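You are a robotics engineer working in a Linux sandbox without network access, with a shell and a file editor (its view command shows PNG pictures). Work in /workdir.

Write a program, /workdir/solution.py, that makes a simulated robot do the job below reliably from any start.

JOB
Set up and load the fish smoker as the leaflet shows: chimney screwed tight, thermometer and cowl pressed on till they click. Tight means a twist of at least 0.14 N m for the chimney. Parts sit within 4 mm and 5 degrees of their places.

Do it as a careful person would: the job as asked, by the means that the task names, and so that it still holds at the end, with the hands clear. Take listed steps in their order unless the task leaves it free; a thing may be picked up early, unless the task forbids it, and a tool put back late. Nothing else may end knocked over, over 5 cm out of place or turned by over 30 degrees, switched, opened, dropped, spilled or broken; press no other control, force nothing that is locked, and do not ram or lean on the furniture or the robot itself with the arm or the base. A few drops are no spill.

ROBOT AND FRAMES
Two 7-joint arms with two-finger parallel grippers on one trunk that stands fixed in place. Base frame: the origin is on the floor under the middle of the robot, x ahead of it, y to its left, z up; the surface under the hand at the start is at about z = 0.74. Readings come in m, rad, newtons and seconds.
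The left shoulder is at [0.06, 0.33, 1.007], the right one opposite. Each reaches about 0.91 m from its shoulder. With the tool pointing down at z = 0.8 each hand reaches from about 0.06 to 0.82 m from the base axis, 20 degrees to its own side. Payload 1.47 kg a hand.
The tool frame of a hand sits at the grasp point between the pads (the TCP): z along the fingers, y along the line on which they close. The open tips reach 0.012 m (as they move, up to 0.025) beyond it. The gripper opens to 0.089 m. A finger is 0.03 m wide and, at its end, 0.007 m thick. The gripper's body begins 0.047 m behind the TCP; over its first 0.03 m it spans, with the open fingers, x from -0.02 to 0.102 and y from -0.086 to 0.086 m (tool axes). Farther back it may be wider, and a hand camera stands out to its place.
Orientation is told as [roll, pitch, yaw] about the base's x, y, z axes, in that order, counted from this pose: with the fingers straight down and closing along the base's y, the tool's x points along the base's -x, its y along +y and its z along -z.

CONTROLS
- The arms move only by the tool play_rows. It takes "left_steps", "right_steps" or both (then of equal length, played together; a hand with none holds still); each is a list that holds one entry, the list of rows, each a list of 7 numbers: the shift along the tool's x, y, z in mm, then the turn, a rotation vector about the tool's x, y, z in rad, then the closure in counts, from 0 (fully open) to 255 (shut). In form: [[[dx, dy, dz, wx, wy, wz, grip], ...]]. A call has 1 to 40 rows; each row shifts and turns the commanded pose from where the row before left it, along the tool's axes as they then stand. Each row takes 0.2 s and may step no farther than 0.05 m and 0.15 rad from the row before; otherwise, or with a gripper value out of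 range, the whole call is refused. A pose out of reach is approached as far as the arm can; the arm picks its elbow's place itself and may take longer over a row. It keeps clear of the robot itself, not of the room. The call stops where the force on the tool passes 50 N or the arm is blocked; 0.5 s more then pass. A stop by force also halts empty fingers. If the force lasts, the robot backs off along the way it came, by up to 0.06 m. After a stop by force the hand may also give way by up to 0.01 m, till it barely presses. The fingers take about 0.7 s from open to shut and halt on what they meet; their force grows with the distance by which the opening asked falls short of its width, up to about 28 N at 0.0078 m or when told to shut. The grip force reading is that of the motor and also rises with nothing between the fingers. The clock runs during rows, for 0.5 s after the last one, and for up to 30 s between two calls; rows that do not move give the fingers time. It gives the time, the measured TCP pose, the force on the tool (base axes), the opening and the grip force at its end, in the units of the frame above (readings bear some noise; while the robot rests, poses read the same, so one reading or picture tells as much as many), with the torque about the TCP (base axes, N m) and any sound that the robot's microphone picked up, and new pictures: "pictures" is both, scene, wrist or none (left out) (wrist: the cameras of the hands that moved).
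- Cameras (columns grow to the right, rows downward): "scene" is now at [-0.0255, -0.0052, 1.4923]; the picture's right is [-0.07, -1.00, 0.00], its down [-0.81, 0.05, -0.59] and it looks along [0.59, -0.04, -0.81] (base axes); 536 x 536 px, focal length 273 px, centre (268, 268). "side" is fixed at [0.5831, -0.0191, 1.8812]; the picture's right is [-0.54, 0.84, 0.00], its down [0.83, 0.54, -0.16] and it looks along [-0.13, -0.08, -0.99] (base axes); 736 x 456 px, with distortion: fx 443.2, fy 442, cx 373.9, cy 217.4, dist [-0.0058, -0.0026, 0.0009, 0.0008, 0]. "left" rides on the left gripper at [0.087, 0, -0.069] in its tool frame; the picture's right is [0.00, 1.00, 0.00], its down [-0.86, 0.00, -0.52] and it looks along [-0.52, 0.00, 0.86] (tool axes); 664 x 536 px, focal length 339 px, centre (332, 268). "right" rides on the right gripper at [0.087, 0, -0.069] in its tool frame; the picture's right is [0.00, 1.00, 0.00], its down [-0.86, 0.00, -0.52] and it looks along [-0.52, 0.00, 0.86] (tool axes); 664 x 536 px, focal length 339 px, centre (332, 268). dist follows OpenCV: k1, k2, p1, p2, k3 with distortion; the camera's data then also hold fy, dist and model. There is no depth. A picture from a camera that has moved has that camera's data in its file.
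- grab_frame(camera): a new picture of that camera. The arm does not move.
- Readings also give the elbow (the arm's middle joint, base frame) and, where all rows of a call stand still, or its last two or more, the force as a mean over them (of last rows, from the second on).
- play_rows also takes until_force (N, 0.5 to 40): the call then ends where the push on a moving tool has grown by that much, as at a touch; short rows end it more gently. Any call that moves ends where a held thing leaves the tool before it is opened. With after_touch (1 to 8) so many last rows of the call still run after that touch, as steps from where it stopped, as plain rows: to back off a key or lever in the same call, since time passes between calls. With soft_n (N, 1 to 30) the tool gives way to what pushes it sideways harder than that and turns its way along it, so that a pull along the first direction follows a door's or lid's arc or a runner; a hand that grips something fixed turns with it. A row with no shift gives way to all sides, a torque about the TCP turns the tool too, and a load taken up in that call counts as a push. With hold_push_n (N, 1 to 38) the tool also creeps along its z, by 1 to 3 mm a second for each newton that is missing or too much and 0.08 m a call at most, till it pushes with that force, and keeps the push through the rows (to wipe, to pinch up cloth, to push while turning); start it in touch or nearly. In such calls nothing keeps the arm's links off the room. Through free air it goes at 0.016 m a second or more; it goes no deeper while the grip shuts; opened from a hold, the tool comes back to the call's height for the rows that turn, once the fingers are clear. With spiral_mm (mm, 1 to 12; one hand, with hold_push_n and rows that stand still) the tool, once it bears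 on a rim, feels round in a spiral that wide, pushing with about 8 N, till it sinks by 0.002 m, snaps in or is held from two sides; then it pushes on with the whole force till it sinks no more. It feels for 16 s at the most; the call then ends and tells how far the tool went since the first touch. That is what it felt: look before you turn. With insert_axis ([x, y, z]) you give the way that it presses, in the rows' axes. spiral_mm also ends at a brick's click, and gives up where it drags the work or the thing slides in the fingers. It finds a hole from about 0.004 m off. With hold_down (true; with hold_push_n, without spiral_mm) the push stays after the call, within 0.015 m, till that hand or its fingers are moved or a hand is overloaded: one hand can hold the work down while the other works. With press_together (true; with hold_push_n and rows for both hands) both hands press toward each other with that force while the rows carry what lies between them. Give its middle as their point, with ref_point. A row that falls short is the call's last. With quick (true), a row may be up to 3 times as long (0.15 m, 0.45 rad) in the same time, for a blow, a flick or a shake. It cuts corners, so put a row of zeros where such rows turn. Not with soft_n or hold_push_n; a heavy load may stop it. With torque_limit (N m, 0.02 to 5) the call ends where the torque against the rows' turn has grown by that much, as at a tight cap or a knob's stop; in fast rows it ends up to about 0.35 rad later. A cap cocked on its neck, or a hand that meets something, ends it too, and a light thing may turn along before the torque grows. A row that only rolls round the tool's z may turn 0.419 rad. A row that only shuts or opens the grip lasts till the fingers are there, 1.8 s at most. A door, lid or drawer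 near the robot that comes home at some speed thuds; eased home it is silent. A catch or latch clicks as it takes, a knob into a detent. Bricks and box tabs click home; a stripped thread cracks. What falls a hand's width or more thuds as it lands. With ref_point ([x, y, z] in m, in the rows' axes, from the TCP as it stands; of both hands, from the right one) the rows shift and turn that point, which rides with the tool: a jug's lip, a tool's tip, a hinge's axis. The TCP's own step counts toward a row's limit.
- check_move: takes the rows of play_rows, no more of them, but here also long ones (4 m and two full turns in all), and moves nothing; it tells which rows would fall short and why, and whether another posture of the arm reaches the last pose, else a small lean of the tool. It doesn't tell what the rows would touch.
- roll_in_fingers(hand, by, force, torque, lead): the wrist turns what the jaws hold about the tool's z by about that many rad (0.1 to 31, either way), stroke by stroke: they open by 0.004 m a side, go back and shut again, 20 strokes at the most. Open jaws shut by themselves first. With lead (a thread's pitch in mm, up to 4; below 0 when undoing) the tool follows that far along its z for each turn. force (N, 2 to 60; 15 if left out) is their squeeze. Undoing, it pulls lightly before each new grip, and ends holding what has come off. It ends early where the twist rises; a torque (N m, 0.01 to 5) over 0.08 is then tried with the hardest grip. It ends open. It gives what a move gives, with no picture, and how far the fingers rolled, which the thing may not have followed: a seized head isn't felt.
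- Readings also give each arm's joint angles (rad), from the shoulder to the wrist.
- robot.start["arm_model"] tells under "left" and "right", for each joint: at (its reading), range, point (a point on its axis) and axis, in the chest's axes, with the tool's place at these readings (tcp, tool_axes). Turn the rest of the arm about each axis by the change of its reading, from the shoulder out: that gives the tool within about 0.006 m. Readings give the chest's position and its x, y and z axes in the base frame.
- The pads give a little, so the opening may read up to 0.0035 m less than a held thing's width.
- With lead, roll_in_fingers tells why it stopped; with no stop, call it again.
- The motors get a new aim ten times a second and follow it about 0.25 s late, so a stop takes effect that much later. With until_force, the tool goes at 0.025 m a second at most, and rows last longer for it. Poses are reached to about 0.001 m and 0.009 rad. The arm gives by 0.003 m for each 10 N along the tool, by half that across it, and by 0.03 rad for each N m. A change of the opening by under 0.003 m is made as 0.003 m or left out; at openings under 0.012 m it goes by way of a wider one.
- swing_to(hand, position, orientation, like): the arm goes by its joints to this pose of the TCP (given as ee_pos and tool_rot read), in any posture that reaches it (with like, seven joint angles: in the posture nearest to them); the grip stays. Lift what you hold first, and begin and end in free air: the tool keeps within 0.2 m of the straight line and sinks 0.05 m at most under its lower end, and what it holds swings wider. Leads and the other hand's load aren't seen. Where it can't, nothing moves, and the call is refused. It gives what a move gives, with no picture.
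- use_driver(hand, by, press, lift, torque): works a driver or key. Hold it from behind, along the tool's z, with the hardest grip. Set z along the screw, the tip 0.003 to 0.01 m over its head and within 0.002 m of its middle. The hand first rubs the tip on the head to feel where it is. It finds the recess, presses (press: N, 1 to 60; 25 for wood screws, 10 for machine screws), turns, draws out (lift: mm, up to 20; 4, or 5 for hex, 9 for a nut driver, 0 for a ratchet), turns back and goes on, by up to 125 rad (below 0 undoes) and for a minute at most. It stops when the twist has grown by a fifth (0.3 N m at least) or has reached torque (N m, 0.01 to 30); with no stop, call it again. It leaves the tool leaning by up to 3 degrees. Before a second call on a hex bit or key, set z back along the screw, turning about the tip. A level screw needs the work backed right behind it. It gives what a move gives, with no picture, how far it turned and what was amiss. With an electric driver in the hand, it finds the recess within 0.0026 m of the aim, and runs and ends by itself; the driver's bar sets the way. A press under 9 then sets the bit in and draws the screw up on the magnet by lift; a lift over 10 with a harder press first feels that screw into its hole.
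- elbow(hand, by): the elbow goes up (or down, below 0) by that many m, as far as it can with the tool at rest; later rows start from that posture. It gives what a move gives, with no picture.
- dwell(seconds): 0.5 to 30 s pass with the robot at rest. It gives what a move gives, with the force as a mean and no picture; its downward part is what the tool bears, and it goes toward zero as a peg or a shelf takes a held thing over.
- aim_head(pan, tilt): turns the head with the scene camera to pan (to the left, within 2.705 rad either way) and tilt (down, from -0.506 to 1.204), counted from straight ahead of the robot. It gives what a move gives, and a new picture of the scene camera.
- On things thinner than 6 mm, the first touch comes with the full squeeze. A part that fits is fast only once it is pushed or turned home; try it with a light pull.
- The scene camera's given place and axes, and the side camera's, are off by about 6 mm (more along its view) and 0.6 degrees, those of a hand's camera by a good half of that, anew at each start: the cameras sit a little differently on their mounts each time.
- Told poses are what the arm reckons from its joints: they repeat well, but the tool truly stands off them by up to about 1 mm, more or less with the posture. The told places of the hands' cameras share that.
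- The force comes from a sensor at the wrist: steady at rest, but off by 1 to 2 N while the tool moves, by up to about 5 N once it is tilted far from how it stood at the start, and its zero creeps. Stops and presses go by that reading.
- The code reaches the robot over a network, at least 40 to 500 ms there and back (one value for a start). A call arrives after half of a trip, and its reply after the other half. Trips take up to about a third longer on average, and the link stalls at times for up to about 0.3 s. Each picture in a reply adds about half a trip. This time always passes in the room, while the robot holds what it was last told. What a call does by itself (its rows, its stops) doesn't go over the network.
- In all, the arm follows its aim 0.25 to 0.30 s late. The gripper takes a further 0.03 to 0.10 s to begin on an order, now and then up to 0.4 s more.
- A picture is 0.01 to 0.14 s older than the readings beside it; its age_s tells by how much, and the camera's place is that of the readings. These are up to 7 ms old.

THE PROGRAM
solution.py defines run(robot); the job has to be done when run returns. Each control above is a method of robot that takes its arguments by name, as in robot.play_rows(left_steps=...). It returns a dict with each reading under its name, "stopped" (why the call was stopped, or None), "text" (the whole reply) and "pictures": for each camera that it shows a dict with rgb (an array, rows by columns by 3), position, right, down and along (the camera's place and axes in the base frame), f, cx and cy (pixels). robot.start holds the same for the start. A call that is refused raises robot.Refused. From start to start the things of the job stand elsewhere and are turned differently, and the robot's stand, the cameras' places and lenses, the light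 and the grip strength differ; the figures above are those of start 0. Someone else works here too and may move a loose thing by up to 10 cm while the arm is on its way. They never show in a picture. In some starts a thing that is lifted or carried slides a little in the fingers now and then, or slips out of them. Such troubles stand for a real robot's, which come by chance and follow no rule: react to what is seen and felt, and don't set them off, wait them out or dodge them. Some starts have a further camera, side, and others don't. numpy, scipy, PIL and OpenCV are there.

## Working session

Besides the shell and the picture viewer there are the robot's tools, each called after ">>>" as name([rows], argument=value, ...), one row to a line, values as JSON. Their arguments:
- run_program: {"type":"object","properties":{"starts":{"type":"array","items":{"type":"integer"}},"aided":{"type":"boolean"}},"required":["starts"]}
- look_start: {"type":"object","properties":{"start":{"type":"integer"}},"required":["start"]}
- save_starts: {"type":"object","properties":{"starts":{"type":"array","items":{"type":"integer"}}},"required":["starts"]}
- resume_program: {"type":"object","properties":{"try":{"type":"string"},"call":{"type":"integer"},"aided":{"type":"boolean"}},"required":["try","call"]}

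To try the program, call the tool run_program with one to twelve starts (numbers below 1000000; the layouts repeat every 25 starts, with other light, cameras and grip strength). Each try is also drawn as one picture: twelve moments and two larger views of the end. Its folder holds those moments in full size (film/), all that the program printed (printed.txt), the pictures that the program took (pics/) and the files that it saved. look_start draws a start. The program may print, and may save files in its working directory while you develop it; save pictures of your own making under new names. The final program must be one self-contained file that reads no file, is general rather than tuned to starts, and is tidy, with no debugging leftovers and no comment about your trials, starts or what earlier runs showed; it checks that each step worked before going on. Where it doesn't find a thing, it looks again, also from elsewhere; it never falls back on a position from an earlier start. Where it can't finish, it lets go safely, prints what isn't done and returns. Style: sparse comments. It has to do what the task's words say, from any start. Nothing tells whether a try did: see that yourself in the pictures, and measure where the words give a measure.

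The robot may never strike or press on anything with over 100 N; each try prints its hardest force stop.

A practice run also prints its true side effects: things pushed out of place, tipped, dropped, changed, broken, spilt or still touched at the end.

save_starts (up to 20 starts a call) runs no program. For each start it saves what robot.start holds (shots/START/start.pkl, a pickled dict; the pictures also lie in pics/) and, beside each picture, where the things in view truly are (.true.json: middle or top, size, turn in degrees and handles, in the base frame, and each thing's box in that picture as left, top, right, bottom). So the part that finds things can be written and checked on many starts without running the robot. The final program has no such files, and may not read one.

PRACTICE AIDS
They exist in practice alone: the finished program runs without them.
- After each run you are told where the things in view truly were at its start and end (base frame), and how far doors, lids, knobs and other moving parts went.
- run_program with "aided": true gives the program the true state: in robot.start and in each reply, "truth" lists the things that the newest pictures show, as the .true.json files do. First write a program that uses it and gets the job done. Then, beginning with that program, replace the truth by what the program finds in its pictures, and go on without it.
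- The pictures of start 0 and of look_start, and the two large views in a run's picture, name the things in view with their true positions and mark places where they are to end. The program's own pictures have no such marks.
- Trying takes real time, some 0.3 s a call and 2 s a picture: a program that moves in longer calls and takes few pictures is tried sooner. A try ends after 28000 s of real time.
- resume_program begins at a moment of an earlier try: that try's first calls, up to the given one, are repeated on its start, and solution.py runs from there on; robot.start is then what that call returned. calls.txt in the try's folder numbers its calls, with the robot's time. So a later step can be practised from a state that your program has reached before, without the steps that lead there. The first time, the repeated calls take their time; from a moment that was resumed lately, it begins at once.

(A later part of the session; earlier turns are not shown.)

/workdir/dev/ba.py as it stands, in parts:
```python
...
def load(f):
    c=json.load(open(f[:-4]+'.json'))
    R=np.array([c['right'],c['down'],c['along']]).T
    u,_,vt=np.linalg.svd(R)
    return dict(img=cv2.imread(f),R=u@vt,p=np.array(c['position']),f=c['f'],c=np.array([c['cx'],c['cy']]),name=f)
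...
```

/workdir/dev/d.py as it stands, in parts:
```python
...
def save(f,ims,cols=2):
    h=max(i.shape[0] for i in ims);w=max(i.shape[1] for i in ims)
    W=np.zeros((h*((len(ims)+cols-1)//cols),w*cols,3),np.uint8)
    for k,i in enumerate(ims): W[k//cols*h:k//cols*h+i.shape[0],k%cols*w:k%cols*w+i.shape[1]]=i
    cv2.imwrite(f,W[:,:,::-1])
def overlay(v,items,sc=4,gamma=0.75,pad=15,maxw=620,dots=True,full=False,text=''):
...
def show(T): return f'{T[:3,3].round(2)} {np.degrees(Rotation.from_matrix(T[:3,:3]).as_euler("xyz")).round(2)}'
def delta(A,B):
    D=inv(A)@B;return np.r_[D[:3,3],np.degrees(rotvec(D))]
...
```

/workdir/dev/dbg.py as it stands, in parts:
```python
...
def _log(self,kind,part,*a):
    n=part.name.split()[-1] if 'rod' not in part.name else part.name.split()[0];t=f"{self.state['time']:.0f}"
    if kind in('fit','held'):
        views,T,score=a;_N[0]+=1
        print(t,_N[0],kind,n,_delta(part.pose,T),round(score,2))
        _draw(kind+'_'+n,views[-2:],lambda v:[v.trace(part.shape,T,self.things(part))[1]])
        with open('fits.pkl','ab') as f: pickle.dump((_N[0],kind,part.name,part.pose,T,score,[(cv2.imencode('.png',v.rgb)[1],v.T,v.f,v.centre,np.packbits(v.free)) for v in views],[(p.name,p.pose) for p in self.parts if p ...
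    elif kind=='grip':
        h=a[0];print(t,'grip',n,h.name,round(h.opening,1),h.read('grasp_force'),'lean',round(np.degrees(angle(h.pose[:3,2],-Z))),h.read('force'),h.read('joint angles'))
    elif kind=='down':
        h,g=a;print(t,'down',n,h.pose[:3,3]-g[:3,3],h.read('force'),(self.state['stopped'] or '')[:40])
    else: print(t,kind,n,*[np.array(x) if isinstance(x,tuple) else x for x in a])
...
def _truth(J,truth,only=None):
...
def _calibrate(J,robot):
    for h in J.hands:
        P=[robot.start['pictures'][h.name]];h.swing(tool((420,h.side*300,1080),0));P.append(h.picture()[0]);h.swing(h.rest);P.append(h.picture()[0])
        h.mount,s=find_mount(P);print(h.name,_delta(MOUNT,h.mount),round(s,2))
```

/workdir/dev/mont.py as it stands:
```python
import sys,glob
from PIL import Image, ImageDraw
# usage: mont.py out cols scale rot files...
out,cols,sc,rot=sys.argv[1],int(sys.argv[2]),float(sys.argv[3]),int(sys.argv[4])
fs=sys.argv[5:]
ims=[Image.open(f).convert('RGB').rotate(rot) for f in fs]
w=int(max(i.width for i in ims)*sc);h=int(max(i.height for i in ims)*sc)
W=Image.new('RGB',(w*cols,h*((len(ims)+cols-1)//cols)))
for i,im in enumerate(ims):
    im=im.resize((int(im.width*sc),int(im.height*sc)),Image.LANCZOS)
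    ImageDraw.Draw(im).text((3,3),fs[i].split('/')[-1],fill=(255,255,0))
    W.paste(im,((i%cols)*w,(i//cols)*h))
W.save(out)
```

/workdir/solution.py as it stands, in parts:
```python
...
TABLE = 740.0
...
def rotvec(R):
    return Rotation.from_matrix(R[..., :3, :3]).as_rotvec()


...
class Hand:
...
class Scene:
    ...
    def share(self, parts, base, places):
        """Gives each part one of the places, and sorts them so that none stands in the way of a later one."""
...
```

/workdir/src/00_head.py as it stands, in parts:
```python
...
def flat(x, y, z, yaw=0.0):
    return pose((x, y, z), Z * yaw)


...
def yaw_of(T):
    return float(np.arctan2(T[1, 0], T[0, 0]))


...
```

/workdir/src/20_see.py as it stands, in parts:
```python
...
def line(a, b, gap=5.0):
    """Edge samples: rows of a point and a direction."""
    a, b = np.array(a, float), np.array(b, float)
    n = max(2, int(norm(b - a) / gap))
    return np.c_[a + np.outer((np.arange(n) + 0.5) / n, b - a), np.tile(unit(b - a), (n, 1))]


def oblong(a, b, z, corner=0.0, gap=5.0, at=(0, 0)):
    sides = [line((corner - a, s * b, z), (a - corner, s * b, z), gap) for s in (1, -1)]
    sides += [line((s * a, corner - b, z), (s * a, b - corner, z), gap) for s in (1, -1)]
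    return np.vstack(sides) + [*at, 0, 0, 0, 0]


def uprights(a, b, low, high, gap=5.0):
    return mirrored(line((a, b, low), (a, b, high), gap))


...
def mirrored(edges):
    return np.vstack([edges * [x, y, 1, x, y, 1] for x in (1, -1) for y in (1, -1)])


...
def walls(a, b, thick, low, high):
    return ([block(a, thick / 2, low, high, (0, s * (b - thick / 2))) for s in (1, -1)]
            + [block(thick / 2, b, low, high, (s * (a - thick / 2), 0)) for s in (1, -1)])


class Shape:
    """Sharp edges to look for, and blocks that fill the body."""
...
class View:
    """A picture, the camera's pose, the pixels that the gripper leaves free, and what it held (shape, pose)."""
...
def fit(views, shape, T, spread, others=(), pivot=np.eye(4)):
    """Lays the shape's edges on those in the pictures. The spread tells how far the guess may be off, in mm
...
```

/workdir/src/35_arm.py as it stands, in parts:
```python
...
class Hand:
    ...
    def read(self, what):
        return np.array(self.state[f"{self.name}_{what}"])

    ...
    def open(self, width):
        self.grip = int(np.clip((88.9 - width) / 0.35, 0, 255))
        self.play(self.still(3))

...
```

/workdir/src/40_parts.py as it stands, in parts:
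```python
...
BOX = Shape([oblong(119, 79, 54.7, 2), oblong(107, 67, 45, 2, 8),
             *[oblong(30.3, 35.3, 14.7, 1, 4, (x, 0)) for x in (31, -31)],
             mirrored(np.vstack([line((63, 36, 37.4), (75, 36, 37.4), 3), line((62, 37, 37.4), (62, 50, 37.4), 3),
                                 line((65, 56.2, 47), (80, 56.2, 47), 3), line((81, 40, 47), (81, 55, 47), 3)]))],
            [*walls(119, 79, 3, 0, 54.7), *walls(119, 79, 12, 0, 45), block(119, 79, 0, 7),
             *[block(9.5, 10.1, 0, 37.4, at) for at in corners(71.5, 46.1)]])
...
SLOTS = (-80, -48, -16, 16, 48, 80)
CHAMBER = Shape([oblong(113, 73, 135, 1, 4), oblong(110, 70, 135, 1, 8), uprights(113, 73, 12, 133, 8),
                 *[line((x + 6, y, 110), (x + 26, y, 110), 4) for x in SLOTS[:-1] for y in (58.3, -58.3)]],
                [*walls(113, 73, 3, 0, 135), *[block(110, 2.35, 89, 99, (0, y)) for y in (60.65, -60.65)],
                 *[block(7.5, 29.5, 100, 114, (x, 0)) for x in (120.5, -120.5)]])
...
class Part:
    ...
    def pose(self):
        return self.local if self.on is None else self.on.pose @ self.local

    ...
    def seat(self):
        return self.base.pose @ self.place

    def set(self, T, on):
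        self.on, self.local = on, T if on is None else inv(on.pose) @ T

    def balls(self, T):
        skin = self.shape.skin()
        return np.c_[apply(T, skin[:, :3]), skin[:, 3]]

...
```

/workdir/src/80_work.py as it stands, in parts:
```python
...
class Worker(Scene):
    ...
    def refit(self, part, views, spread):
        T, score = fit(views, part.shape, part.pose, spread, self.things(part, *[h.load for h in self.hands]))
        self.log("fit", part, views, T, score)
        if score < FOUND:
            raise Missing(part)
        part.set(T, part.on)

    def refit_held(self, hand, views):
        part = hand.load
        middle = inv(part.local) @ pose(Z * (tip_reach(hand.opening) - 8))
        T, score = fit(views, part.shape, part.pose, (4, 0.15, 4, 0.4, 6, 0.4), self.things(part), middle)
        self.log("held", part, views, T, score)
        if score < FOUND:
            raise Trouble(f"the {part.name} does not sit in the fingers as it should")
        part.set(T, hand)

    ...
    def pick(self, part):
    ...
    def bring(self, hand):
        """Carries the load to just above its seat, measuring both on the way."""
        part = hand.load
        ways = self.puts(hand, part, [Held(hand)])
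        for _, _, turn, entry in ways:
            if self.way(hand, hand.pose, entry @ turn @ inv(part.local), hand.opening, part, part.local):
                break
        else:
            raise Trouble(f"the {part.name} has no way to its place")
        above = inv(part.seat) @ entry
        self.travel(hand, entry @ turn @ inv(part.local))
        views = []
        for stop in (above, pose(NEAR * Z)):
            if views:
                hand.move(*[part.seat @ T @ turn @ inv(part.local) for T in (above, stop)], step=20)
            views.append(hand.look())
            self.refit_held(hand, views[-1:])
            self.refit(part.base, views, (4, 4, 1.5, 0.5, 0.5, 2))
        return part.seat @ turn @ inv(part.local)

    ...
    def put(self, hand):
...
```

View /tmp/a.png

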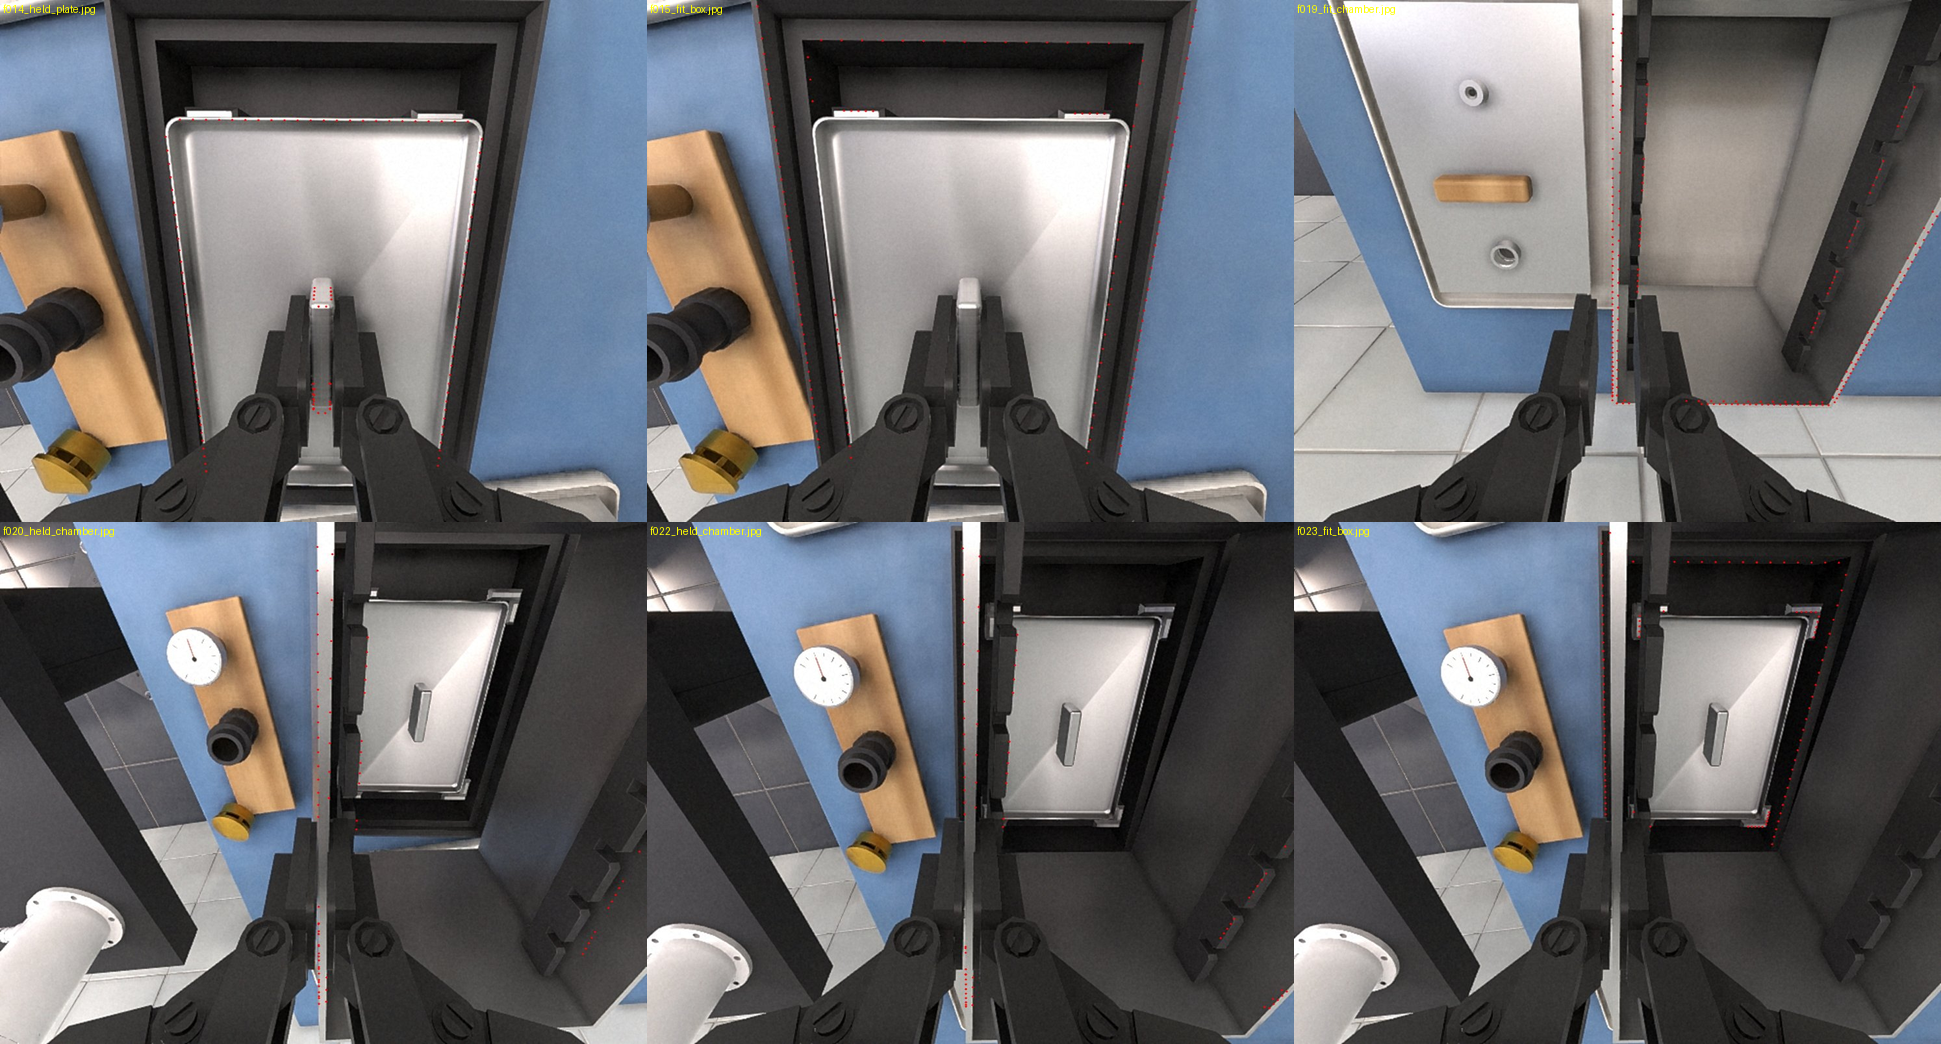

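```bash
cd /workdir; cat >> dev/world.py <<'E'
SH={'fire box':'BOX','wood chip pan':'PAN','drip plate':'PLATE','smoke chamber':'CHAMBER','sprat rod':'SPRATS','salmon rod':'SALMON','smoker lid':'LID','chimney':'CHIMNEY','thermometer':'THERMOMETER','chimney cowl':'COWL','rod stand':'STAND','board':'BOARD'}
def fits(run):
    out={}
    with open(glob.glob(f'/workdir/runs/{run:03d}_*/fits.pkl')[0],'rb') as f:
        while True:
            try: n,kind,name,T0,T,score,vs,others=pickle.load(f)
            except EOFError: return out
            V=[]
            for png,VT,ff,c,free,*loads in vs:
                rgb=cv2.imdecode(png,1);V.append(View({'rgb':rgb,'f':ff,'cx':c[0]+.5,'cy':c[1]+.5},VT,np.unpackbits(free)[:rgb.shape[0]*rgb.shape[1]].reshape(rgb.shape[:2]),[(globals()[SH[a]],b) for a,b in (loads[0] if loads else [])]))
            out[n]=dict(kind=kind,name=name,shape=globals()[SH[name]],T0=T0,T=T,score=score,views=V,others=[(globals()[SH[a]],b) for a,b in others])
E
python - <<'E'
p='/workdir/dev/dbg.py';s=open(p).read()
s=s.replace("np.packbits(v.free))","np.packbits(v.free),[([p.name for p in self.parts if p.shape is a][0],b) for a,b in v.loads])")
open(p,'w').write(s)
p='/workdir/src/40_parts.py';s=open(p).read()
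i=s.index("CHAMBER = ");j=s.index("                [*walls(113")
s=s[:i]+'''NOTCH = np.vstack([line((4.75, 58.3, 110), (4.75, 63, 110), 2), line((3.25, 58.3, 99), (3.25, 58.3, 106), 2),
                   line((0, 58.3, 99), (3, 58.3, 99)), line((5, 58.3, 110), (16, 58.3, 110))])
CHAMBER = Shape([oblong(113, 73, 135, 1, 4), oblong(110, 70, 135, 1, 8), oblong(110, 70, 0, 1, 5),
                 uprights(113, 73, 12, 133, 8), uprights(110, 70, 2, 85, 5),
                 *[mirrored(NOTCH) + [x, 0, 0, 0, 0, 0] for x in SLOTS]],
'''+s[j:]
open(p,'w').write(s)
E
cd dev; cat > t1.py <<'E'
from world import *
F=fits(13);ims=[]
f=F[19];T,s=fit(f['views'],CHAMBER,f['T0'],(6,6,2,1,1,5));print(delta(f['T0'],T),s);ims.append(overlay(f['views'][1],[(CHAMBER,T)],full=True,maxw=900,gamma=0.6));D=delta(f['T'],T)
loc=inv(F[20]['views'][0].T)@F[20]['T0']
for n in (20,22):
    v=F[n]['views'][0];T0=v.T@loc
    piv=pose((0,-71.5 if (inv(T0)@v.T)[1,3]<0 else 71.5,125))
    T,s=fit([v],CHAMBER,T0,(4,0.15,4,2,4,0.4),(),piv);print(delta(T0@piv,T@piv),s);ims.append(overlay(v,[(CHAMBER,T)],full=True,maxw=900,gamma=0.5))
save('/tmp/a.png',[ims[0],ims[2]],2)
E
python t1.py
```

```text
[-0.03 -0.33 -1.73  0.05 -0.16 -0.18] 0.5285693021093747
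[ 3.46  0.07 -2.74 -3.4   0.15  0.08] 0.5148940460854261
[ 2.93  0.02 -3.34 -1.6   0.04 -0.01] 0.46800124951645167
```

View /tmp/a.png

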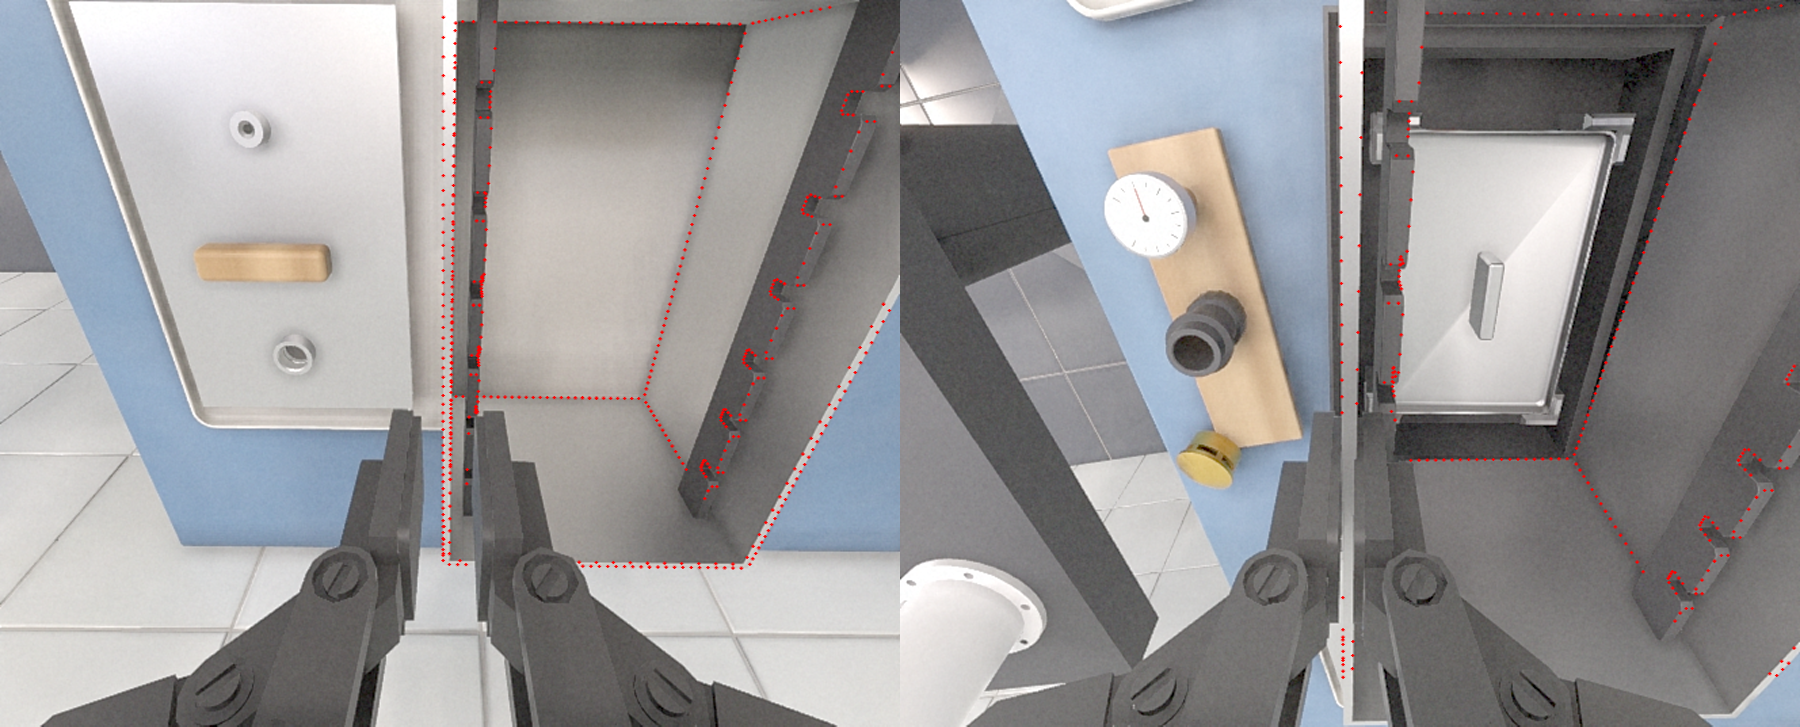

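```bash
cd /workdir/dev; cat > t1.py <<'E'
from world import *
F=fits(13);ims=[]
loc=inv(F[20]['views'][0].T)@F[20]['T0']
B=F[11]['T'];print(show(B),show(F[5]['T']),show(F[17]['T']));B0=flat(B[0,3]+1.5,B[1,3]-1.5,740,yaw_of(B))
V=[]
for n in (20,22):
    v=F[n]['views'][0];T0=v.T@loc
    piv=pose((0,-71.5 if (inv(T0)@v.T)[1,3]<0 else 71.5,125))
    T,s=fit([v],CHAMBER,T0,(4,0.15,4,4,4,0.4),(),piv);print(delta(T0@piv,T@piv),s);v.loads=[(CHAMBER,T)];V.append(v)
    for vs in ([v],V):
        U,s=fit(vs,BOX,B0,(4,4,0.7,0.2,0.2,2),[o for o in F[21]['others'] if o[0] is not CHAMBER]);print('  box',delta(B,U),s)
    ims.append(overlay(v,[(BOX,U)],full=True,maxw=900,gamma=0.5))
for n in (3,5,9,11,15,17):
    U,s=fit(F[n]['views'],BOX,B0,(4,4,0.7,0.2,0.2,2),F[n]['others']);print(n,'box',delta(B,U),s)
save('/tmp/a.png',ims,2)
E
python t1.py
```

```text
[526.01 -90.21 739.08] [   0.01    0.15 -100.52] [525.56 -90.62 738.95] [  -0.22    0.04 -100.64] [525.96 -90.94 739.02] [  -0.5    -0.21 -100.52]
[ 3.42  0.07 -2.76 -3.4   0.13  0.08] 0.5179114196815204
  box [ 2.01  0.31 -0.87 -0.72 -0.61  0.01] 0.6808640928519681
  box [ 2.01  0.31 -0.87 -0.72 -0.61  0.01] 0.6808640928519681
[ 2.95  0.04 -3.29 -1.61  0.05 -0.01] 0.4705752278525783
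  box [ 1.69  0.25 -0.06 -0.17 -0.43 -0.12] 0.609734435552854
  box [ 1.82  0.23 -0.3  -0.28 -0.45 -0.09] 0.6190384801631575
3 box [ 0.58 -0.58 -0.14 -0.31 -0.19 -0.07] 0.7369983933330059
5 box [ 0.49 -0.36 -0.12 -0.25 -0.11 -0.13] 0.6363060254656954
9 box [-0.07 -0.06 -0.05 -0.07 -0.03 -0.  ] 0.7420567319818463
11 box [ 0.17  0.02  0.08  0.04  0.03 -0.02] 0.6221375296944591
15 box [ 1.07  0.19 -0.1  -0.18 -0.4   0.04] 0.672583074741292
17 box [ 0.71  0.11 -0.07 -0.39 -0.34 -0.01] 0.6169721617274494
```

View /tmp/a.png

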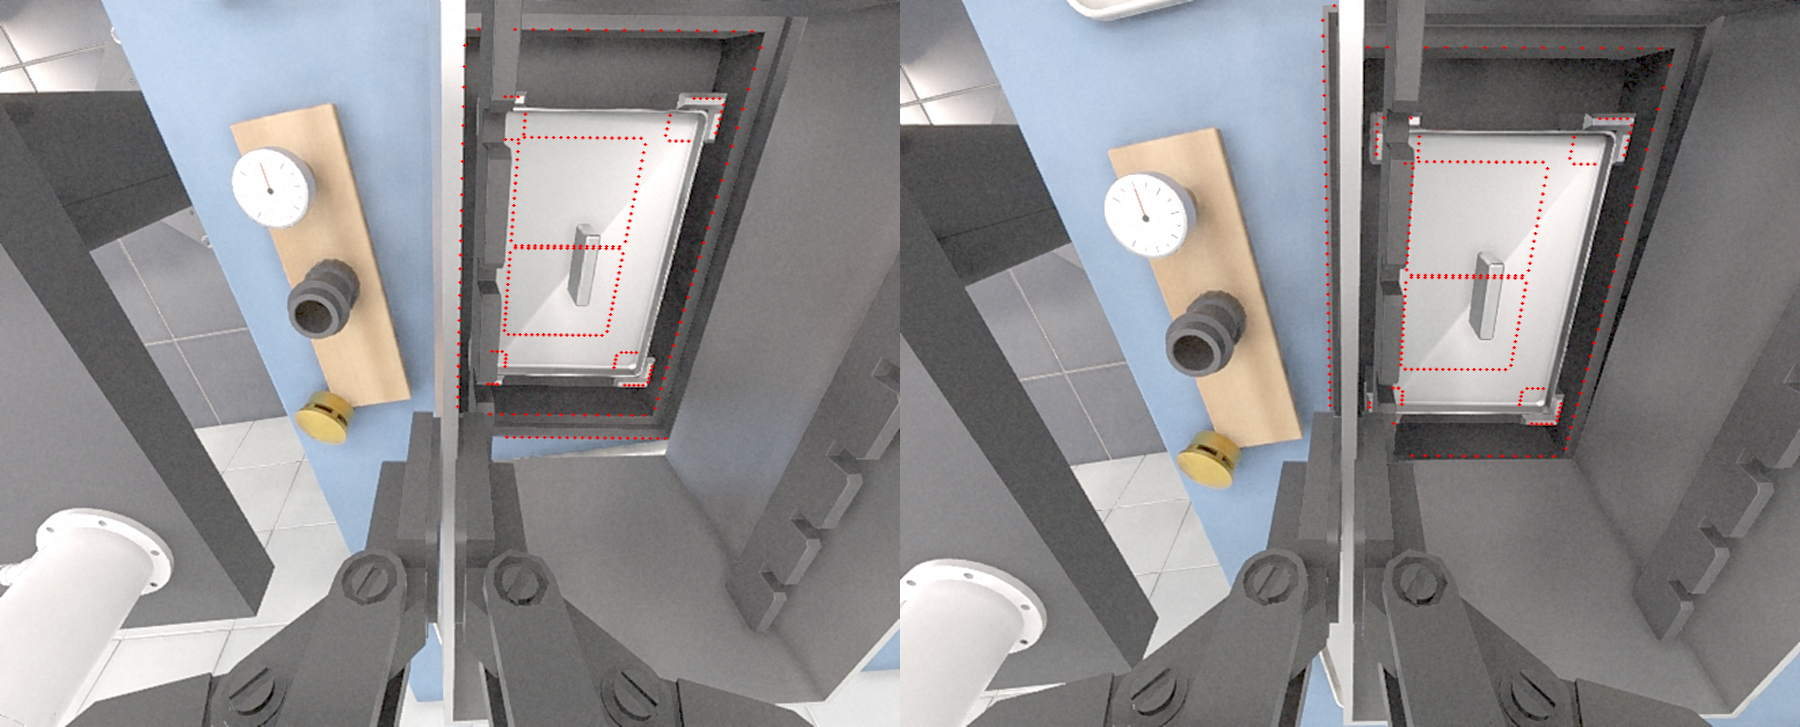

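```bash
cd /workdir; cat >> dev/dbg.py <<'E'
import base64
class Counted:
    def __init__(s,r,n=0): s.r,s.n,s.start,s.Refused=r,n,r.start,r.Refused
    def __getattr__(s,k):
        def f(**a):
            s.n+=1;return getattr(s.r,k)(**a)
        return f
def _ckpt(J,tag):
    ix=lambda o:None if o is None else (J.parts+J.hands).index(o)
    d=dict(n=J.hands[0].robot.n,state={k:v for k,v in J.state.items() if k not in('pictures','truth')},hands=[(h.mount,h.grip,ix(h.load)) for h in J.hands],
      parts=[(ix(p.on),p.local,ix(p.base),p.place) for p in J.parts],fences=[(s.blocks,T) for s,T in J.fences])
    pickle.dump(d,open(f"ck_{d['n']:03d}_{tag}.pkl",'wb'))
def _restore(cls,robot,blob):
    d=pickle.loads(base64.b64decode(blob));R=Counted(robot,d['n']);R.start={**d['state'],**robot.start};J=cls(R);A=J.parts+J.hands;ob=lambda i:None if i is None else A[i]
    for h,(m,g,l) in zip(J.hands,d['hands']): h.mount,h.grip,h.load=m,g,ob(l)
    for p,(o,l,b,pl) in zip(J.parts,d['parts']): p.on,p.local,p.base,p.place=ob(o),l,ob(b),pl
    J.fences=[(Shape([line((0,0,0),(1,0,0))],b),T) for b,T in d['fences']]
    return J
_mv=Hand.move
def _move(s,*goals,**k):
    p0=s.pose[:3,3];_mv(s,*goals,**k);open('moves.txt','a').write(f"{s.state['time']:.0f} {s.name} last {goals[-1][:3,3]-(goals[-2][:3,3] if len(goals)>1 else p0)} err {s.pose[:3,3]-goals[-1][:3,3]} rot {np.degrees(rotvec(s.pose@inv(goals[-1])))} q {s.read('joint angles')}\n")
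Hand.move=_move
CK=None
E
cat > mk.sh <<'E'
#!/bin/bash
# mk.sh [extra dev files] ; CK=path embeds a checkpoint
cat /workdir/src/*.py "$@" > /workdir/solution.py
if [ -n "$CK" ]; then echo "CK='$(base64 -w0 $CK)'" >> /workdir/solution.py; fi
python -c "import ast;ast.parse(open('/workdir/solution.py').read())"
E
python - <<'E'
p='/workdir/src/80_work.py';s=open(p).read()
s=s.replace("(4, 0.15, 4, 0.4, 6, 0.4)","(4, 0.15, 4, 4 if part is self.chamber else 0.5, 6, 0.4)")
s=s.replace("""            self.refit(part.base, views, (4, 4, 1.5, 0.5, 0.5, 2))""","""            part.base.level()
            self.refit(part.base, views, (4, 4, 1, 0.3, 0.3, 2))""")
open(p,'w').write(s)
p='/workdir/src/40_parts.py';s=open(p).read()
s=s.replace('''    def balls(self, T):''','''    def level(self):
        """Sets a seated part upright at its known height."""
        if self.base:
            self.base.level()
        self.set(flat(*self.pose[:2, 3], self.seat[2, 3] if self.base else TABLE, yaw_of(self.pose)), self.on)

    def balls(self, T):''')
open(p,'w').write(s)
E
cat > dev/x2.py <<'E'
def run(robot):
    if CK: J=_restore(Worker,robot,CK)
    else: robot=Counted(robot);J=Worker(robot);_calibrate(J,robot);_truth(J,robot.start['truth'])
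    def do(p,base=None,place=None):
        if p.on: return
        if base: p.base,p.place=base,place
        J.put(J.pick(p));_ckpt(J,p.name.replace(' ','_'))
    def group(P,base,places):
        for p in (P if P[0].base else J.share(P,base,places)): do(p)
    group(J.pans,J.box,[flat(31,0,9.5),flat(-31,0,9.5)])
    do(J.plate,J.box,flat(0,0,38));do(J.chamber,J.box,flat(0,0,45))
    for R,ix in((J.sprats,(0,2,3,5)),(J.salmon,(1,4))): group(R,J.chamber,[flat(SLOTS[i],0,101.5) for i in ix])
    do(J.lid,J.chamber,flat(0,0,130,0 if J.chamber.pose[:2,0]@[-0.3,-1]>0 else np.pi))
E
./mk.sh dev/dbg.py dev/x2.py
```

```text
(no output)
```

>>> run_program(starts=[10,23], aided=true)

```text
start 10: the program crashed; ended at 305 s after 168 calls; force stops 0; side effects: fs rod0 is still touched; picture: runs/014_start10/film.png
truly, at the start (base frame, m): fire box middle [0.527, -0.091, 0.767], turned -101.0 degrees; drip plate middle [0.433, 0.294, 0.765], turned -105.0 degrees; smoke chamber middle [0.621, -0.407, 0.811], turned -90.0 degrees; wood chip pan middle [0.397, 0.123, 0.755], turned -90.0 degrees; wood chip pan middle [0.489, 0.142, 0.755], turned 90.0 degrees; sprat rod middle [0.604, 0.306, 0.81], turned -90.0 degrees; salmon rod middle [0.604, 0.142, 0.814], turned -90.0 degrees; sprat rod middle [0.604, 0.265, 0.81], turned -90.0 degrees; sprat rod middle [0.604, 0.224, 0.81], turned -90.0 degrees; salmon rod middle [0.604, 0.101, 0.814], turned -90.0 degrees; sprat rod middle [0.604, 0.183, 0.81], turned -90.0 degrees; smoker lid middle [0.449, -0.406, 0.764], turned -90.0 degrees; thermometer middle [0.376, -0.022, 0.778], turned -90.0 degrees; chimney middle [0.376, -0.09, 0.778], turned -90.0 degrees; chimney cowl middle [0.337, -0.193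, 0.761], turned -143.0 degrees; fittings holder middle [0.376, -0.09, 0.763], turned -90.0 degrees
truly, at the end (base frame, m): fire box middle [0.527, -0.091, 0.767], turned -101.0 degrees; drip plate middle [0.528, -0.091, 0.791], turned -101.0 degrees; smoke chamber middle [0.527, -0.09, 0.852], turned 79.0 degrees; wood chip pan middle [0.522, -0.121, 0.76], turned 79.0 degrees; wood chip pan middle [0.533, -0.06, 0.76], turned -100.0 degrees; sprat rod middle [0.541, -0.011, 0.863], turned -100.0 degrees; salmon rod middle [0.604, 0.142, 0.814], turned -90.0 degrees; sprat rod middle [0.531, -0.074, 0.86], turned -101.0 degrees; sprat rod middle [0.525, -0.107, 0.86], turned -100.0 degrees; salmon rod middle [0.604, 0.102, 0.814], turned -90.0 degrees; sprat rod middle [0.513, -0.169, 0.86], turned -101.0 degrees; smoker lid middle [0.449, -0.406, 0.764], turned -90.0 degrees; thermometer middle [0.376, -0.022, 0.778], turned -90.0 degrees; chimney middle [0.376, -0.09, 0.778], turned -90.0 degrees; chimney cowl middle [0.337, -0.193, 0.761], turned -143.0 degrees; fittings holder middle [0.376, -0.09, 0.763], turned -90.0 degrees
0.  -2.8  1.4 -0.5 -0.1] 0.65
245 grip sprat left 6.0 26.5 lean 2 [ 0.1 -0.1  0.2] [-0.4  0.4  0.6  1.9 -0.3  0.9  0.3]
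250 38 held sprat [-0.  -2.3 -2.6 -3.3  0.1 -0.2] 0.62
250 39 fit chamber [-0.3  0.1 -0.8 -0.3  0.  -0. ] 0.65
253 40 held sprat [-0.1  0.7  1.5  0.6  0.2  0.2] 0.61
253 41 fit chamber [-0.2  0.1 -0.9 -0.3  0.2  0. ] 0.57
256 down sprat [ 0.3 -0.4  9.3] [-0.5  0.8  1.4] stopped in row 7 (left hand): the force 
261 down sprat [0.8 0.6 0.2] [-0.3 -0.2  0.7] stopped in row 15 (left hand): the force
264 42 fit sprat [-0.7  0.2 -1.3 -1.   3.1  0. ] 0.59
264 misfit sprat [1.9 3.5]
271 43 fit sprat [ 0.3  0.  -2.4  2.  -0.9 -0. ] 0.66
281 grip sprat left 6.0 27.0 lean 2 [0.1 0.3 0.6] [-0.5  0.4  0.6  1.9 -0.3  0.9  0.2]
285 44 held sprat [ 0.1  1.9  0.7 -0.1 -0.3 -0. ] 0.63
285 45 fit chamber [ 0.5 -0.1 -0.8 -0.2  0.  -0.1] 0.62
288 46 held sprat [ 0.  -1.3 -1.3 -0.3 -0.1 -0.1] 0.61
288 47 fit chamber [-0.  -0.1 -0.8 -0.4 -0.   0.1] 0.57
291 down sprat [ 0.4  0.  10.3] [-0.3  0.4  0.7] stopped in row 8 (left hand): the force 
295 down sprat [-0.4  0.8 10.4] [-0.2 -0.3  0.5] stopped in row 6 (left hand): the force 
298 down sprat [ 0.2 -1.   9.5] [0.7 0.  0.7] stopped in row 7 (left hand): the force 
301 down sprat [-1.9 -0.3 10.5] [0.5 0.6 0.4] stopped in row 6 (left hand): the force 
305 down sprat [1.5 0.6 7.1] [ 0.4  0.6 -0.8] stopped in row 9 (left hand): the force 
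Traceback (most recent call last):
  File "solution.py", line 1049, in run
    for R,ix in((J.sprats,(0,2,3,5)),(J.salmon,(1,4))): group(R,J.chamber,[flat(SLOTS[i],0,101.5) for i in ix])
                                                        ~~~~~^^^^^^^^^^^^^^^^^^^^^^^^^^^^^^^^^^^^^^^^^^^^^^^^^^
  File "solution.py", line 1046, in group
    for p in (P if P[0].base else J.share(P,base,places)): do(p)
                                                           ~~^^^
  File "solution.py", line 1044, in do
    J.put(J.pick(p));_ckpt(J,p.name.replace(' ','_'))
    ~~~~~^^^^^^^^^^^
  File "solution.py", line 959, in put
    self.lower(hand, self.bring(hand))
    ~~~~~~~~~~^^^^^^^^^^^^^^^^^^^^^^^^
  File "solution.py", line 955, in lower
    raise Trouble(f"the {part.name} does not go down into its place")
<run_path>.Trouble: the sprat rod does not go down into its place

start 23: the program crashed; ended at 115 s after 58 calls; force stops 0; side effects: none; picture: runs/014_start23/film.png
truly, at the start (base frame, m): fire box middle [0.5, -0.091, 0.767], turned -95.0 degrees; drip plate middle [0.349, 0.225, 0.765], turned 21.0 degrees; smoke chamber middle [0.536, -0.416, 0.811], turned -95.0 degrees; wood chip pan middle [0.336, 0.116, 0.755], turned -86.0 degrees; wood chip pan middle [0.418, 0.121, 0.755], turned -86.0 degrees; sprat rod middle [0.53, 0.312, 0.81], turned -86.0 degrees; salmon rod middle [0.541, 0.148, 0.814], turned -86.0 degrees; sprat rod middle [0.533, 0.271, 0.81], turned -86.0 degrees; sprat rod middle [0.536, 0.23, 0.81], turned -86.0 degrees; salmon rod middle [0.544, 0.107, 0.814], turned -86.0 degrees; sprat rod middle [0.538, 0.189, 0.81], turned -86.0 degrees; smoker lid middle [0.365, -0.401, 0.764], turned -95.0 degrees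; thermometer middle [0.395, 0.04, 0.762], turned -45.0 degrees; chimney middle [0.286, 0.006, 0.764], turned 78.0 degrees; chimney cowl middle [0.303, -0.162, 0.766], turned -100.0 degrees; rod stand middle [0.452, 0.204, 0.792], turned -86.0 degrees
truly, at the end (base frame, m): fire box middle [0.5, -0.091, 0.767], turned -95.0 degrees; drip plate middle [0.349, 0.226, 0.765], turned 21.0 degrees; smoke chamber middle [0.536, -0.416, 0.811], turned -95.0 degrees; wood chip pan middle [0.498, -0.122, 0.76], turned -94.0 degrees; wood chip pan middle [0.503, -0.059, 0.76], turned 85.0 degrees; salmon rod middle [0.541, 0.148, 0.814], turned -86.0 degrees; sprat rod middle [0.533, 0.271, 0.81], turned -86.0 degrees; sprat rod middle [0.536, 0.23, 0.81], turned -86.0 degrees; salmon rod middle [0.544, 0.107, 0.814], turned -86.0 degrees; sprat rod middle [0.538, 0.189, 0.81], turned -86.0 degrees; smoker lid middle [0.365, -0.401, 0.764], turned -95.0 degrees; thermometer middle [0.395, 0.04, 0.762], turned -45.0 degrees; chimney middle [0.286, 0.006, 0.764], turned 78.0 degrees; chimney cowl middle [0.303, -0.162, 0.766], turned -100.0 degrees; rod stand middle [0.452, 0.204, 0.792], turned -86.0 degrees; fittings holder middle [0.315, -0.095, 0.763], turned -100.0 degrees
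left [ 1.9  0.3 -5.3 -0.2  0.3  0.3] 0.82
right [-0.8  0.9 -1.  -0.  -0.2  0.2] 0.84
27 1 fit pan [-1.6  0.5 -1.1  0.3 -0.1 -0.2] 0.59
37 grip pan right 49.9 25.5 lean 0 [-0.6 -0.8  2.5] [ 0.6  0.6  0.4  1.8 -0.3  0.8 -2.1]
45 2 held pan [ 0.1 -0.5  0.8  0.2  0.  -0.1] 0.74
45 3 fit box [-1.3  0.1 -0.2  0.1  0.2  0.3] 0.69
48 4 held pan [-0.   0.   0.   0.1 -0.1 -0.1] 0.83
48 5 fit box [-0.1 -0.1 -0.3  0.1  0.2 -0. ] 0.69
53 down pan [0.1 0.4 0.6] [-0.4  0.   0.6] stopped in row 14 (right hand): the forc
57 6 fit pan [ 0.1 -0.9  0.4  0.1 -0.3 -0.1] 0.7
57 misfit pan [1.4 0.6]
66 7 fit pan [-1.7 -0.9  1.4 -1.7  0.9 -1. ] 0.62
77 grip pan right 60.5 25.8 lean 2 [-0.1 -0.2  0.1] [ 0.7  0.5  0.3  2.  -0.2  0.7 -0.5]
80 8 held pan [ 1.   0.4 -0.   0.7 -2.  -0.6] 0.68
80 9 fit box [ 0.8  0.5 -0.3 -0.1 -0.  -0.1] 0.78
83 10 held pan [-0.2  0.   0.1 -0.2  0.1 -0.2] 0.72
83 11 fit box [-0.1 -0.1 -0.3 -0.4 -0.   0. ] 0.71
88 down pan [0.8 0.3 1.4] [ 0.  -0.2  0.4] stopped in row 13 (right hand): the forc
92 12 fit pan [-1.2 -0.5  0.3  0.4  0.6  0.9] 0.71
92 misfit pan [2.2 0.8]
101 13 fit plate [-1.   0.6 -0.1 -0.9  0.7 -0.4] 0.71
111 grip plate right 8.2 25.5 lean 1 [-0.1 -0.3  0. ] [ 1.   0.8  0.1  1.5 -0.1  0.9  0.8]
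Traceback (most recent call last):
  File "solution.py", line 1048, in run
    do(J.plate,J.box,flat(0,0,38));do(J.chamber,J.box,flat(0,0,45))
    ~~^^^^^^^^^^^^^^^^^^^^^^^^^^^^
  File "solution.py", line 1044, in do
    J.put(J.pick(p));_ckpt(J,p.name.replace(' ','_'))
          ~~~~~~^^^
  File "solution.py", line 918, in pick
    self.grasp(hand, part, grip)
    ~~~~~~~~~~^^^^^^^^^^^^^^^^^^
  File "solution.py", line 898, in grasp
    raise Missing(part)
<run_path>.Missing: the drip plate is not where it was
```

```bash
cd /workdir; R=runs/014_start10; sed -n '24,66p' $R/printed.txt | cut -c1-130; awk 'NR%3==0' $R/moves.txt | cut -c1-150 | head -30; ls $R/ck*; python dev/mont.py /tmp/a.png 3 0.65 0 $R/f04[2-7]*.jpg
```

```text
109 15 fit box [ 1.  -0.2 -1.  -0.  -0.3 -0. ] 0.68
111 16 held plate [ 0. -0.  0.  0. -0.  0.] 0.69
111 17 fit box [-0.2  0.1 -1.1  0.2 -0.2 -0. ] 0.67
116 down plate [1.5 0.2 0.8] [ 0.5  0.  -0.6] stopped in row 14 (right hand): the forc
119 18 fit plate [ 0.2 -0.   0.4 -1.  -0.1 -0. ] 0.73
119 misfit plate [1.8 1.4]
129 19 fit chamber [-2.3 -0.5 -1.3 -0.1  0.1 -0.2] 0.55
138 grip chamber right 2.8 24.5 lean 0 [ 0.3 -0.1 -0.1] [-0.3  0.2  0.1  2.1 -0.   0.9  1.4]
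146 20 held chamber [-0.1 -2.  -1.7 -1.   0.4  0.1] 0.56
146 21 fit box [ 1.2 -0.2 -1.1 -0.4 -0.2 -0.1] 0.66
148 22 held chamber [ 0.  -0.3  0.3 -0.2 -0.2 -0.1] 0.48
148 23 fit box [ 0.   0.  -1.2 -0.2 -0.3  0.1] 0.65
153 down chamber [ 0.1  0.  -0.1] [ 0.1  0.3 -3.9] stopped in row 14 (right hand): the forc
156 24 fit chamber [ 0.1 -0.6 -0.1 -0.2  0.2  0.2] 0.47
156 misfit chamber [0.8 0.3]
172 25 fit sprat [-0.2  0.9 -1.9  1.7 -0.2 -0.1] 0.69
181 grip sprat left 6.0 26.0 lean 17 [0.2 0.2 0.7] [-0.1  0.3  0.4  2.1 -0.4  0.5  0.5]
186 26 held sprat [ 0.1 -0.7 -0.1 -1.2 -0.1 -0. ] 0.71
186 27 fit chamber [ 1.7 -2.4 -0.9 -0.3 -0.  -0.1] 0.66
188 28 held sprat [-0.  -0.2 -1.1 -0.9  0.  -0.1] 0.68
188 29 fit chamber [ 0.1  0.4 -1.  -0.3 -0.1 -0.2] 0.57
194 down sprat [-0.2  0.1  1.7] [0.1 0.6 0.6] stopped in row 15 (left hand): the force
197 30 fit sprat [ 0.1  0.2 -0.4 -0.5 -3.4 -0.6] 0.59
197 misfit sprat [1.3 3.5]
204 31 fit sprat [ 0.1  0.7 -1.2  2.7 -0.8 -0.2] 0.68
214 grip sprat left 6.0 26.9 lean 17 [0.3 1.1 0.8] [-0.3  0.2  0.5  2.2 -0.3  0.5  0.5]
218 32 held sprat [-0.1 -1.  -2.5 -2.1  0.1  0.1] 0.71
218 33 fit chamber [-0.2 -0.3 -0.8 -0.3  0.1  0.2] 0.67
221 34 held sprat [-0.  -0.2 -0.9 -0.6 -0.   0. ] 0.7
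221 35 fit chamber [ 0.2  0.2 -0.8 -0.3 -0.1 -0. ] 0.6
226 down sprat [ 0.6 -0.7  1.3] [0.3 0.1 0.4] stopped in row 14 (left hand): the force
229 36 fit sprat [ 0.4 -0.   0.3  0.2  0.  -0.1] 0.66
229 misfit sprat [2.  0.3]
236 37 fit sprat [-0.2 -0.  -2.8  1.4 -0.5 -0.1] 0.65
245 grip sprat left 6.0 26.5 lean 2 [ 0.1 -0.1  0.2] [-0.4  0.4  0.6  1.9 -0.3  0.9  0.3]
250 38 held sprat [-0.  -2.3 -2.6 -3.3  0.1 -0.2] 0.62
250 39 fit chamber [-0.3  0.1 -0.8 -0.3  0.  -0. ] 0.65
253 40 held sprat [-0.1  0.7  1.5  0.6  0.2  0.2] 0.61
253 41 fit chamber [-0.2  0.1 -0.9 -0.3  0.2  0. ] 0.57
256 down sprat [ 0.3 -0.4  9.3] [-0.5  0.8  1.4] stopped in row 7 (left hand): the force 
261 down sprat [0.8 0.6 0.2] [-0.3 -0.2  0.7] stopped in row 15 (left hand): the force
264 42 fit sprat [-0.7  0.2 -1.3 -1.   3.1  0. ] 0.59
264 misfit sprat [1.9 3.5]
27 right last [0. 0. 0.] err [-0.5 -0.2 -0. ] rot [0.2 0.1 0.1] q [ 0.5  0.7  0.4  1.4 -0.3  1.1 -2.1]
43 right last [ -0.2  -0.  -45. ] err [ 0.5 -0.6 -0.4] rot [-0.2  0.1 -0.2] q [ 0.6  0.5 -0.1  1.9  0.   0.7  0.7]
57 right last [0. 0. 0.] err [-0.2  0.1 -1. ] rot [ 0.1 -0.3  0.1] q [ 0.7  0.4  0.4  1.9 -0.2  0.9 -0.5]
64 right last [  0.5   0.7 -25.6] err [-0.1 -0.1 -0.1] rot [0.1 0.1 0.1] q [ 0.6  0.5  0.3  1.8 -0.2  0.8 -0.5]
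79 right last [ 0.5  0.1 -3. ] err [ 0.7 -0.1 -0.3] rot [-0.  -0.1 -0.2] q [ 0.7  0.4 -0.3  2.1  0.2  0.7  2.1]
95 right last [0. 0. 0.] err [ 0.4  0.7 -0.1] rot [ 0.2  0.1 -0.1] q [ 0.7  0.8  0.4  1.4 -0.3  0.8 -0.2]
109 right last [  0.   -0.  -43.1] err [-0.5 -0.6 -2.4] rot [ 0.1 -0.2 -0.1] q [-0.1  0.3  0.5  2.2  0.2  0.6 -1.1]
119 right last [ -2.  -10.4  40.6] err [ 0.  -0.1  0.1] rot [-0.  0. -0.] q [-0.1  0.3  0.5  2.2  0.2  0.6 -1.1]
132 right last [0. 0. 0.] err [ 0.4 -0.1 -0.4] rot [ 0.1  0.3 -0.3] q [-0.3  0.1  0.1  2.  -0.   1.1  1.4]
148 right last [ -0.2  -0.1 -30. ] err [0.5 0.1 0.4] rot [-0.4  0.   0.1] q [-0.1  0.5  0.6  1.6 -0.3  1.2 -0.8]
164 right last [0. 0. 0.] err [ 1.  -1.5 -1. ] rot [ 0.3 -0.1  0.1] q [-0.6 -0.7  0.1  2.3  0.1  1.5 -0.5]
175 left last [0. 0. 0.] err [0.5 0.1 0. ] rot [-0.4 -0.1 -0.3] q [-0.2  0.1  0.5  2.1 -0.2  0.7  0.4]
188 left last [   0.6   -0.1 -112. ] err [-0.6 -0.7 -0. ] rot [-0.   0.2 -0. ] q [ 0.4  0.7  0.6  1.4 -0.7  1.1  1. ]
202 left last [0. 0. 0.] err [-1.9  0.4  0.3] rot [ 0.  -0.3  0.3] q [-0.3  0.2  0.5  1.9 -0.2  0.8  0.3]
209 left last [  7.3  -0.5 -24.3] err [-1.1 -0.2 -1. ] rot [-0.1 -0.2  0.1] q [-0.3  0.1  0.5  2.2 -0.2  0.5  0.4]
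222 left last [ 0.2 -0.3 -2.2] err [-0.4 -0.2 -0.3] rot [ 0.3  0.  -0.3] q [ 0.2  0.5  0.7  1.7 -0.7  0.9  1. ]
236 left last [0. 0. 0.] err [ 0.2 -0.8  0.8] rot [ 0.1 -0.1 -0.2] q [-0.4  0.3  0.6  1.8 -0.2  1.1  0.3]
250 left last [ 0.   0.  -4.4] err [0.1 1.3 1.1] rot [-0.3  0.2 -0.1] q [ 0.3  0.6  0.7  1.  -0.4  1.6  0.7]
258 left last [-0.   1.9  2.7] err [-0.3  0.2 -0. ] rot [0.3 0.2 0.1] q [ 0.2  0.6  0.7  1.5 -0.5  1.2  0.8]
271 left last [0. 0. 0.] err [ 0.1 -0.3  0.1] rot [ 0.1 -0.2 -0. ] q [-0.5  0.3  0.6  1.8 -0.2  1.1  0.2]
285 left last [0. 0. 0.] err [0.1 0.6 0.1] rot [-0.1  0.2 -0.2] q [ 0.1  0.5  0.8  1.3 -0.3  1.5  0.6]
293 left last [-0.2  1.4  1.7] err [-0.9 -0.3  0. ] rot [ 0.1 -0.2 -0.2] q [ 0.   0.5  0.8  1.6 -0.4  1.2  0.7]
302 left last [ 3.3 -0.   1.5] err [-0.   0.5 -0.3] rot [-0.2  0.2 -0.2] q [ 0.   0.5  0.8  1.6 -0.4  1.2  0.7]
runs/014_start10/ck_027_wood_chip_pan.pkl
runs/014_start10/ck_046_wood_chip_pan.pkl
runs/014_start10/ck_065_drip_plate.pkl
runs/014_start10/ck_084_smoke_chamber.pkl
runs/014_start10/ck_104_sprat_rod.pkl
runs/014_start10/ck_123_sprat_rod.pkl
runs/014_start10/ck_144_sprat_rod.pkl
```

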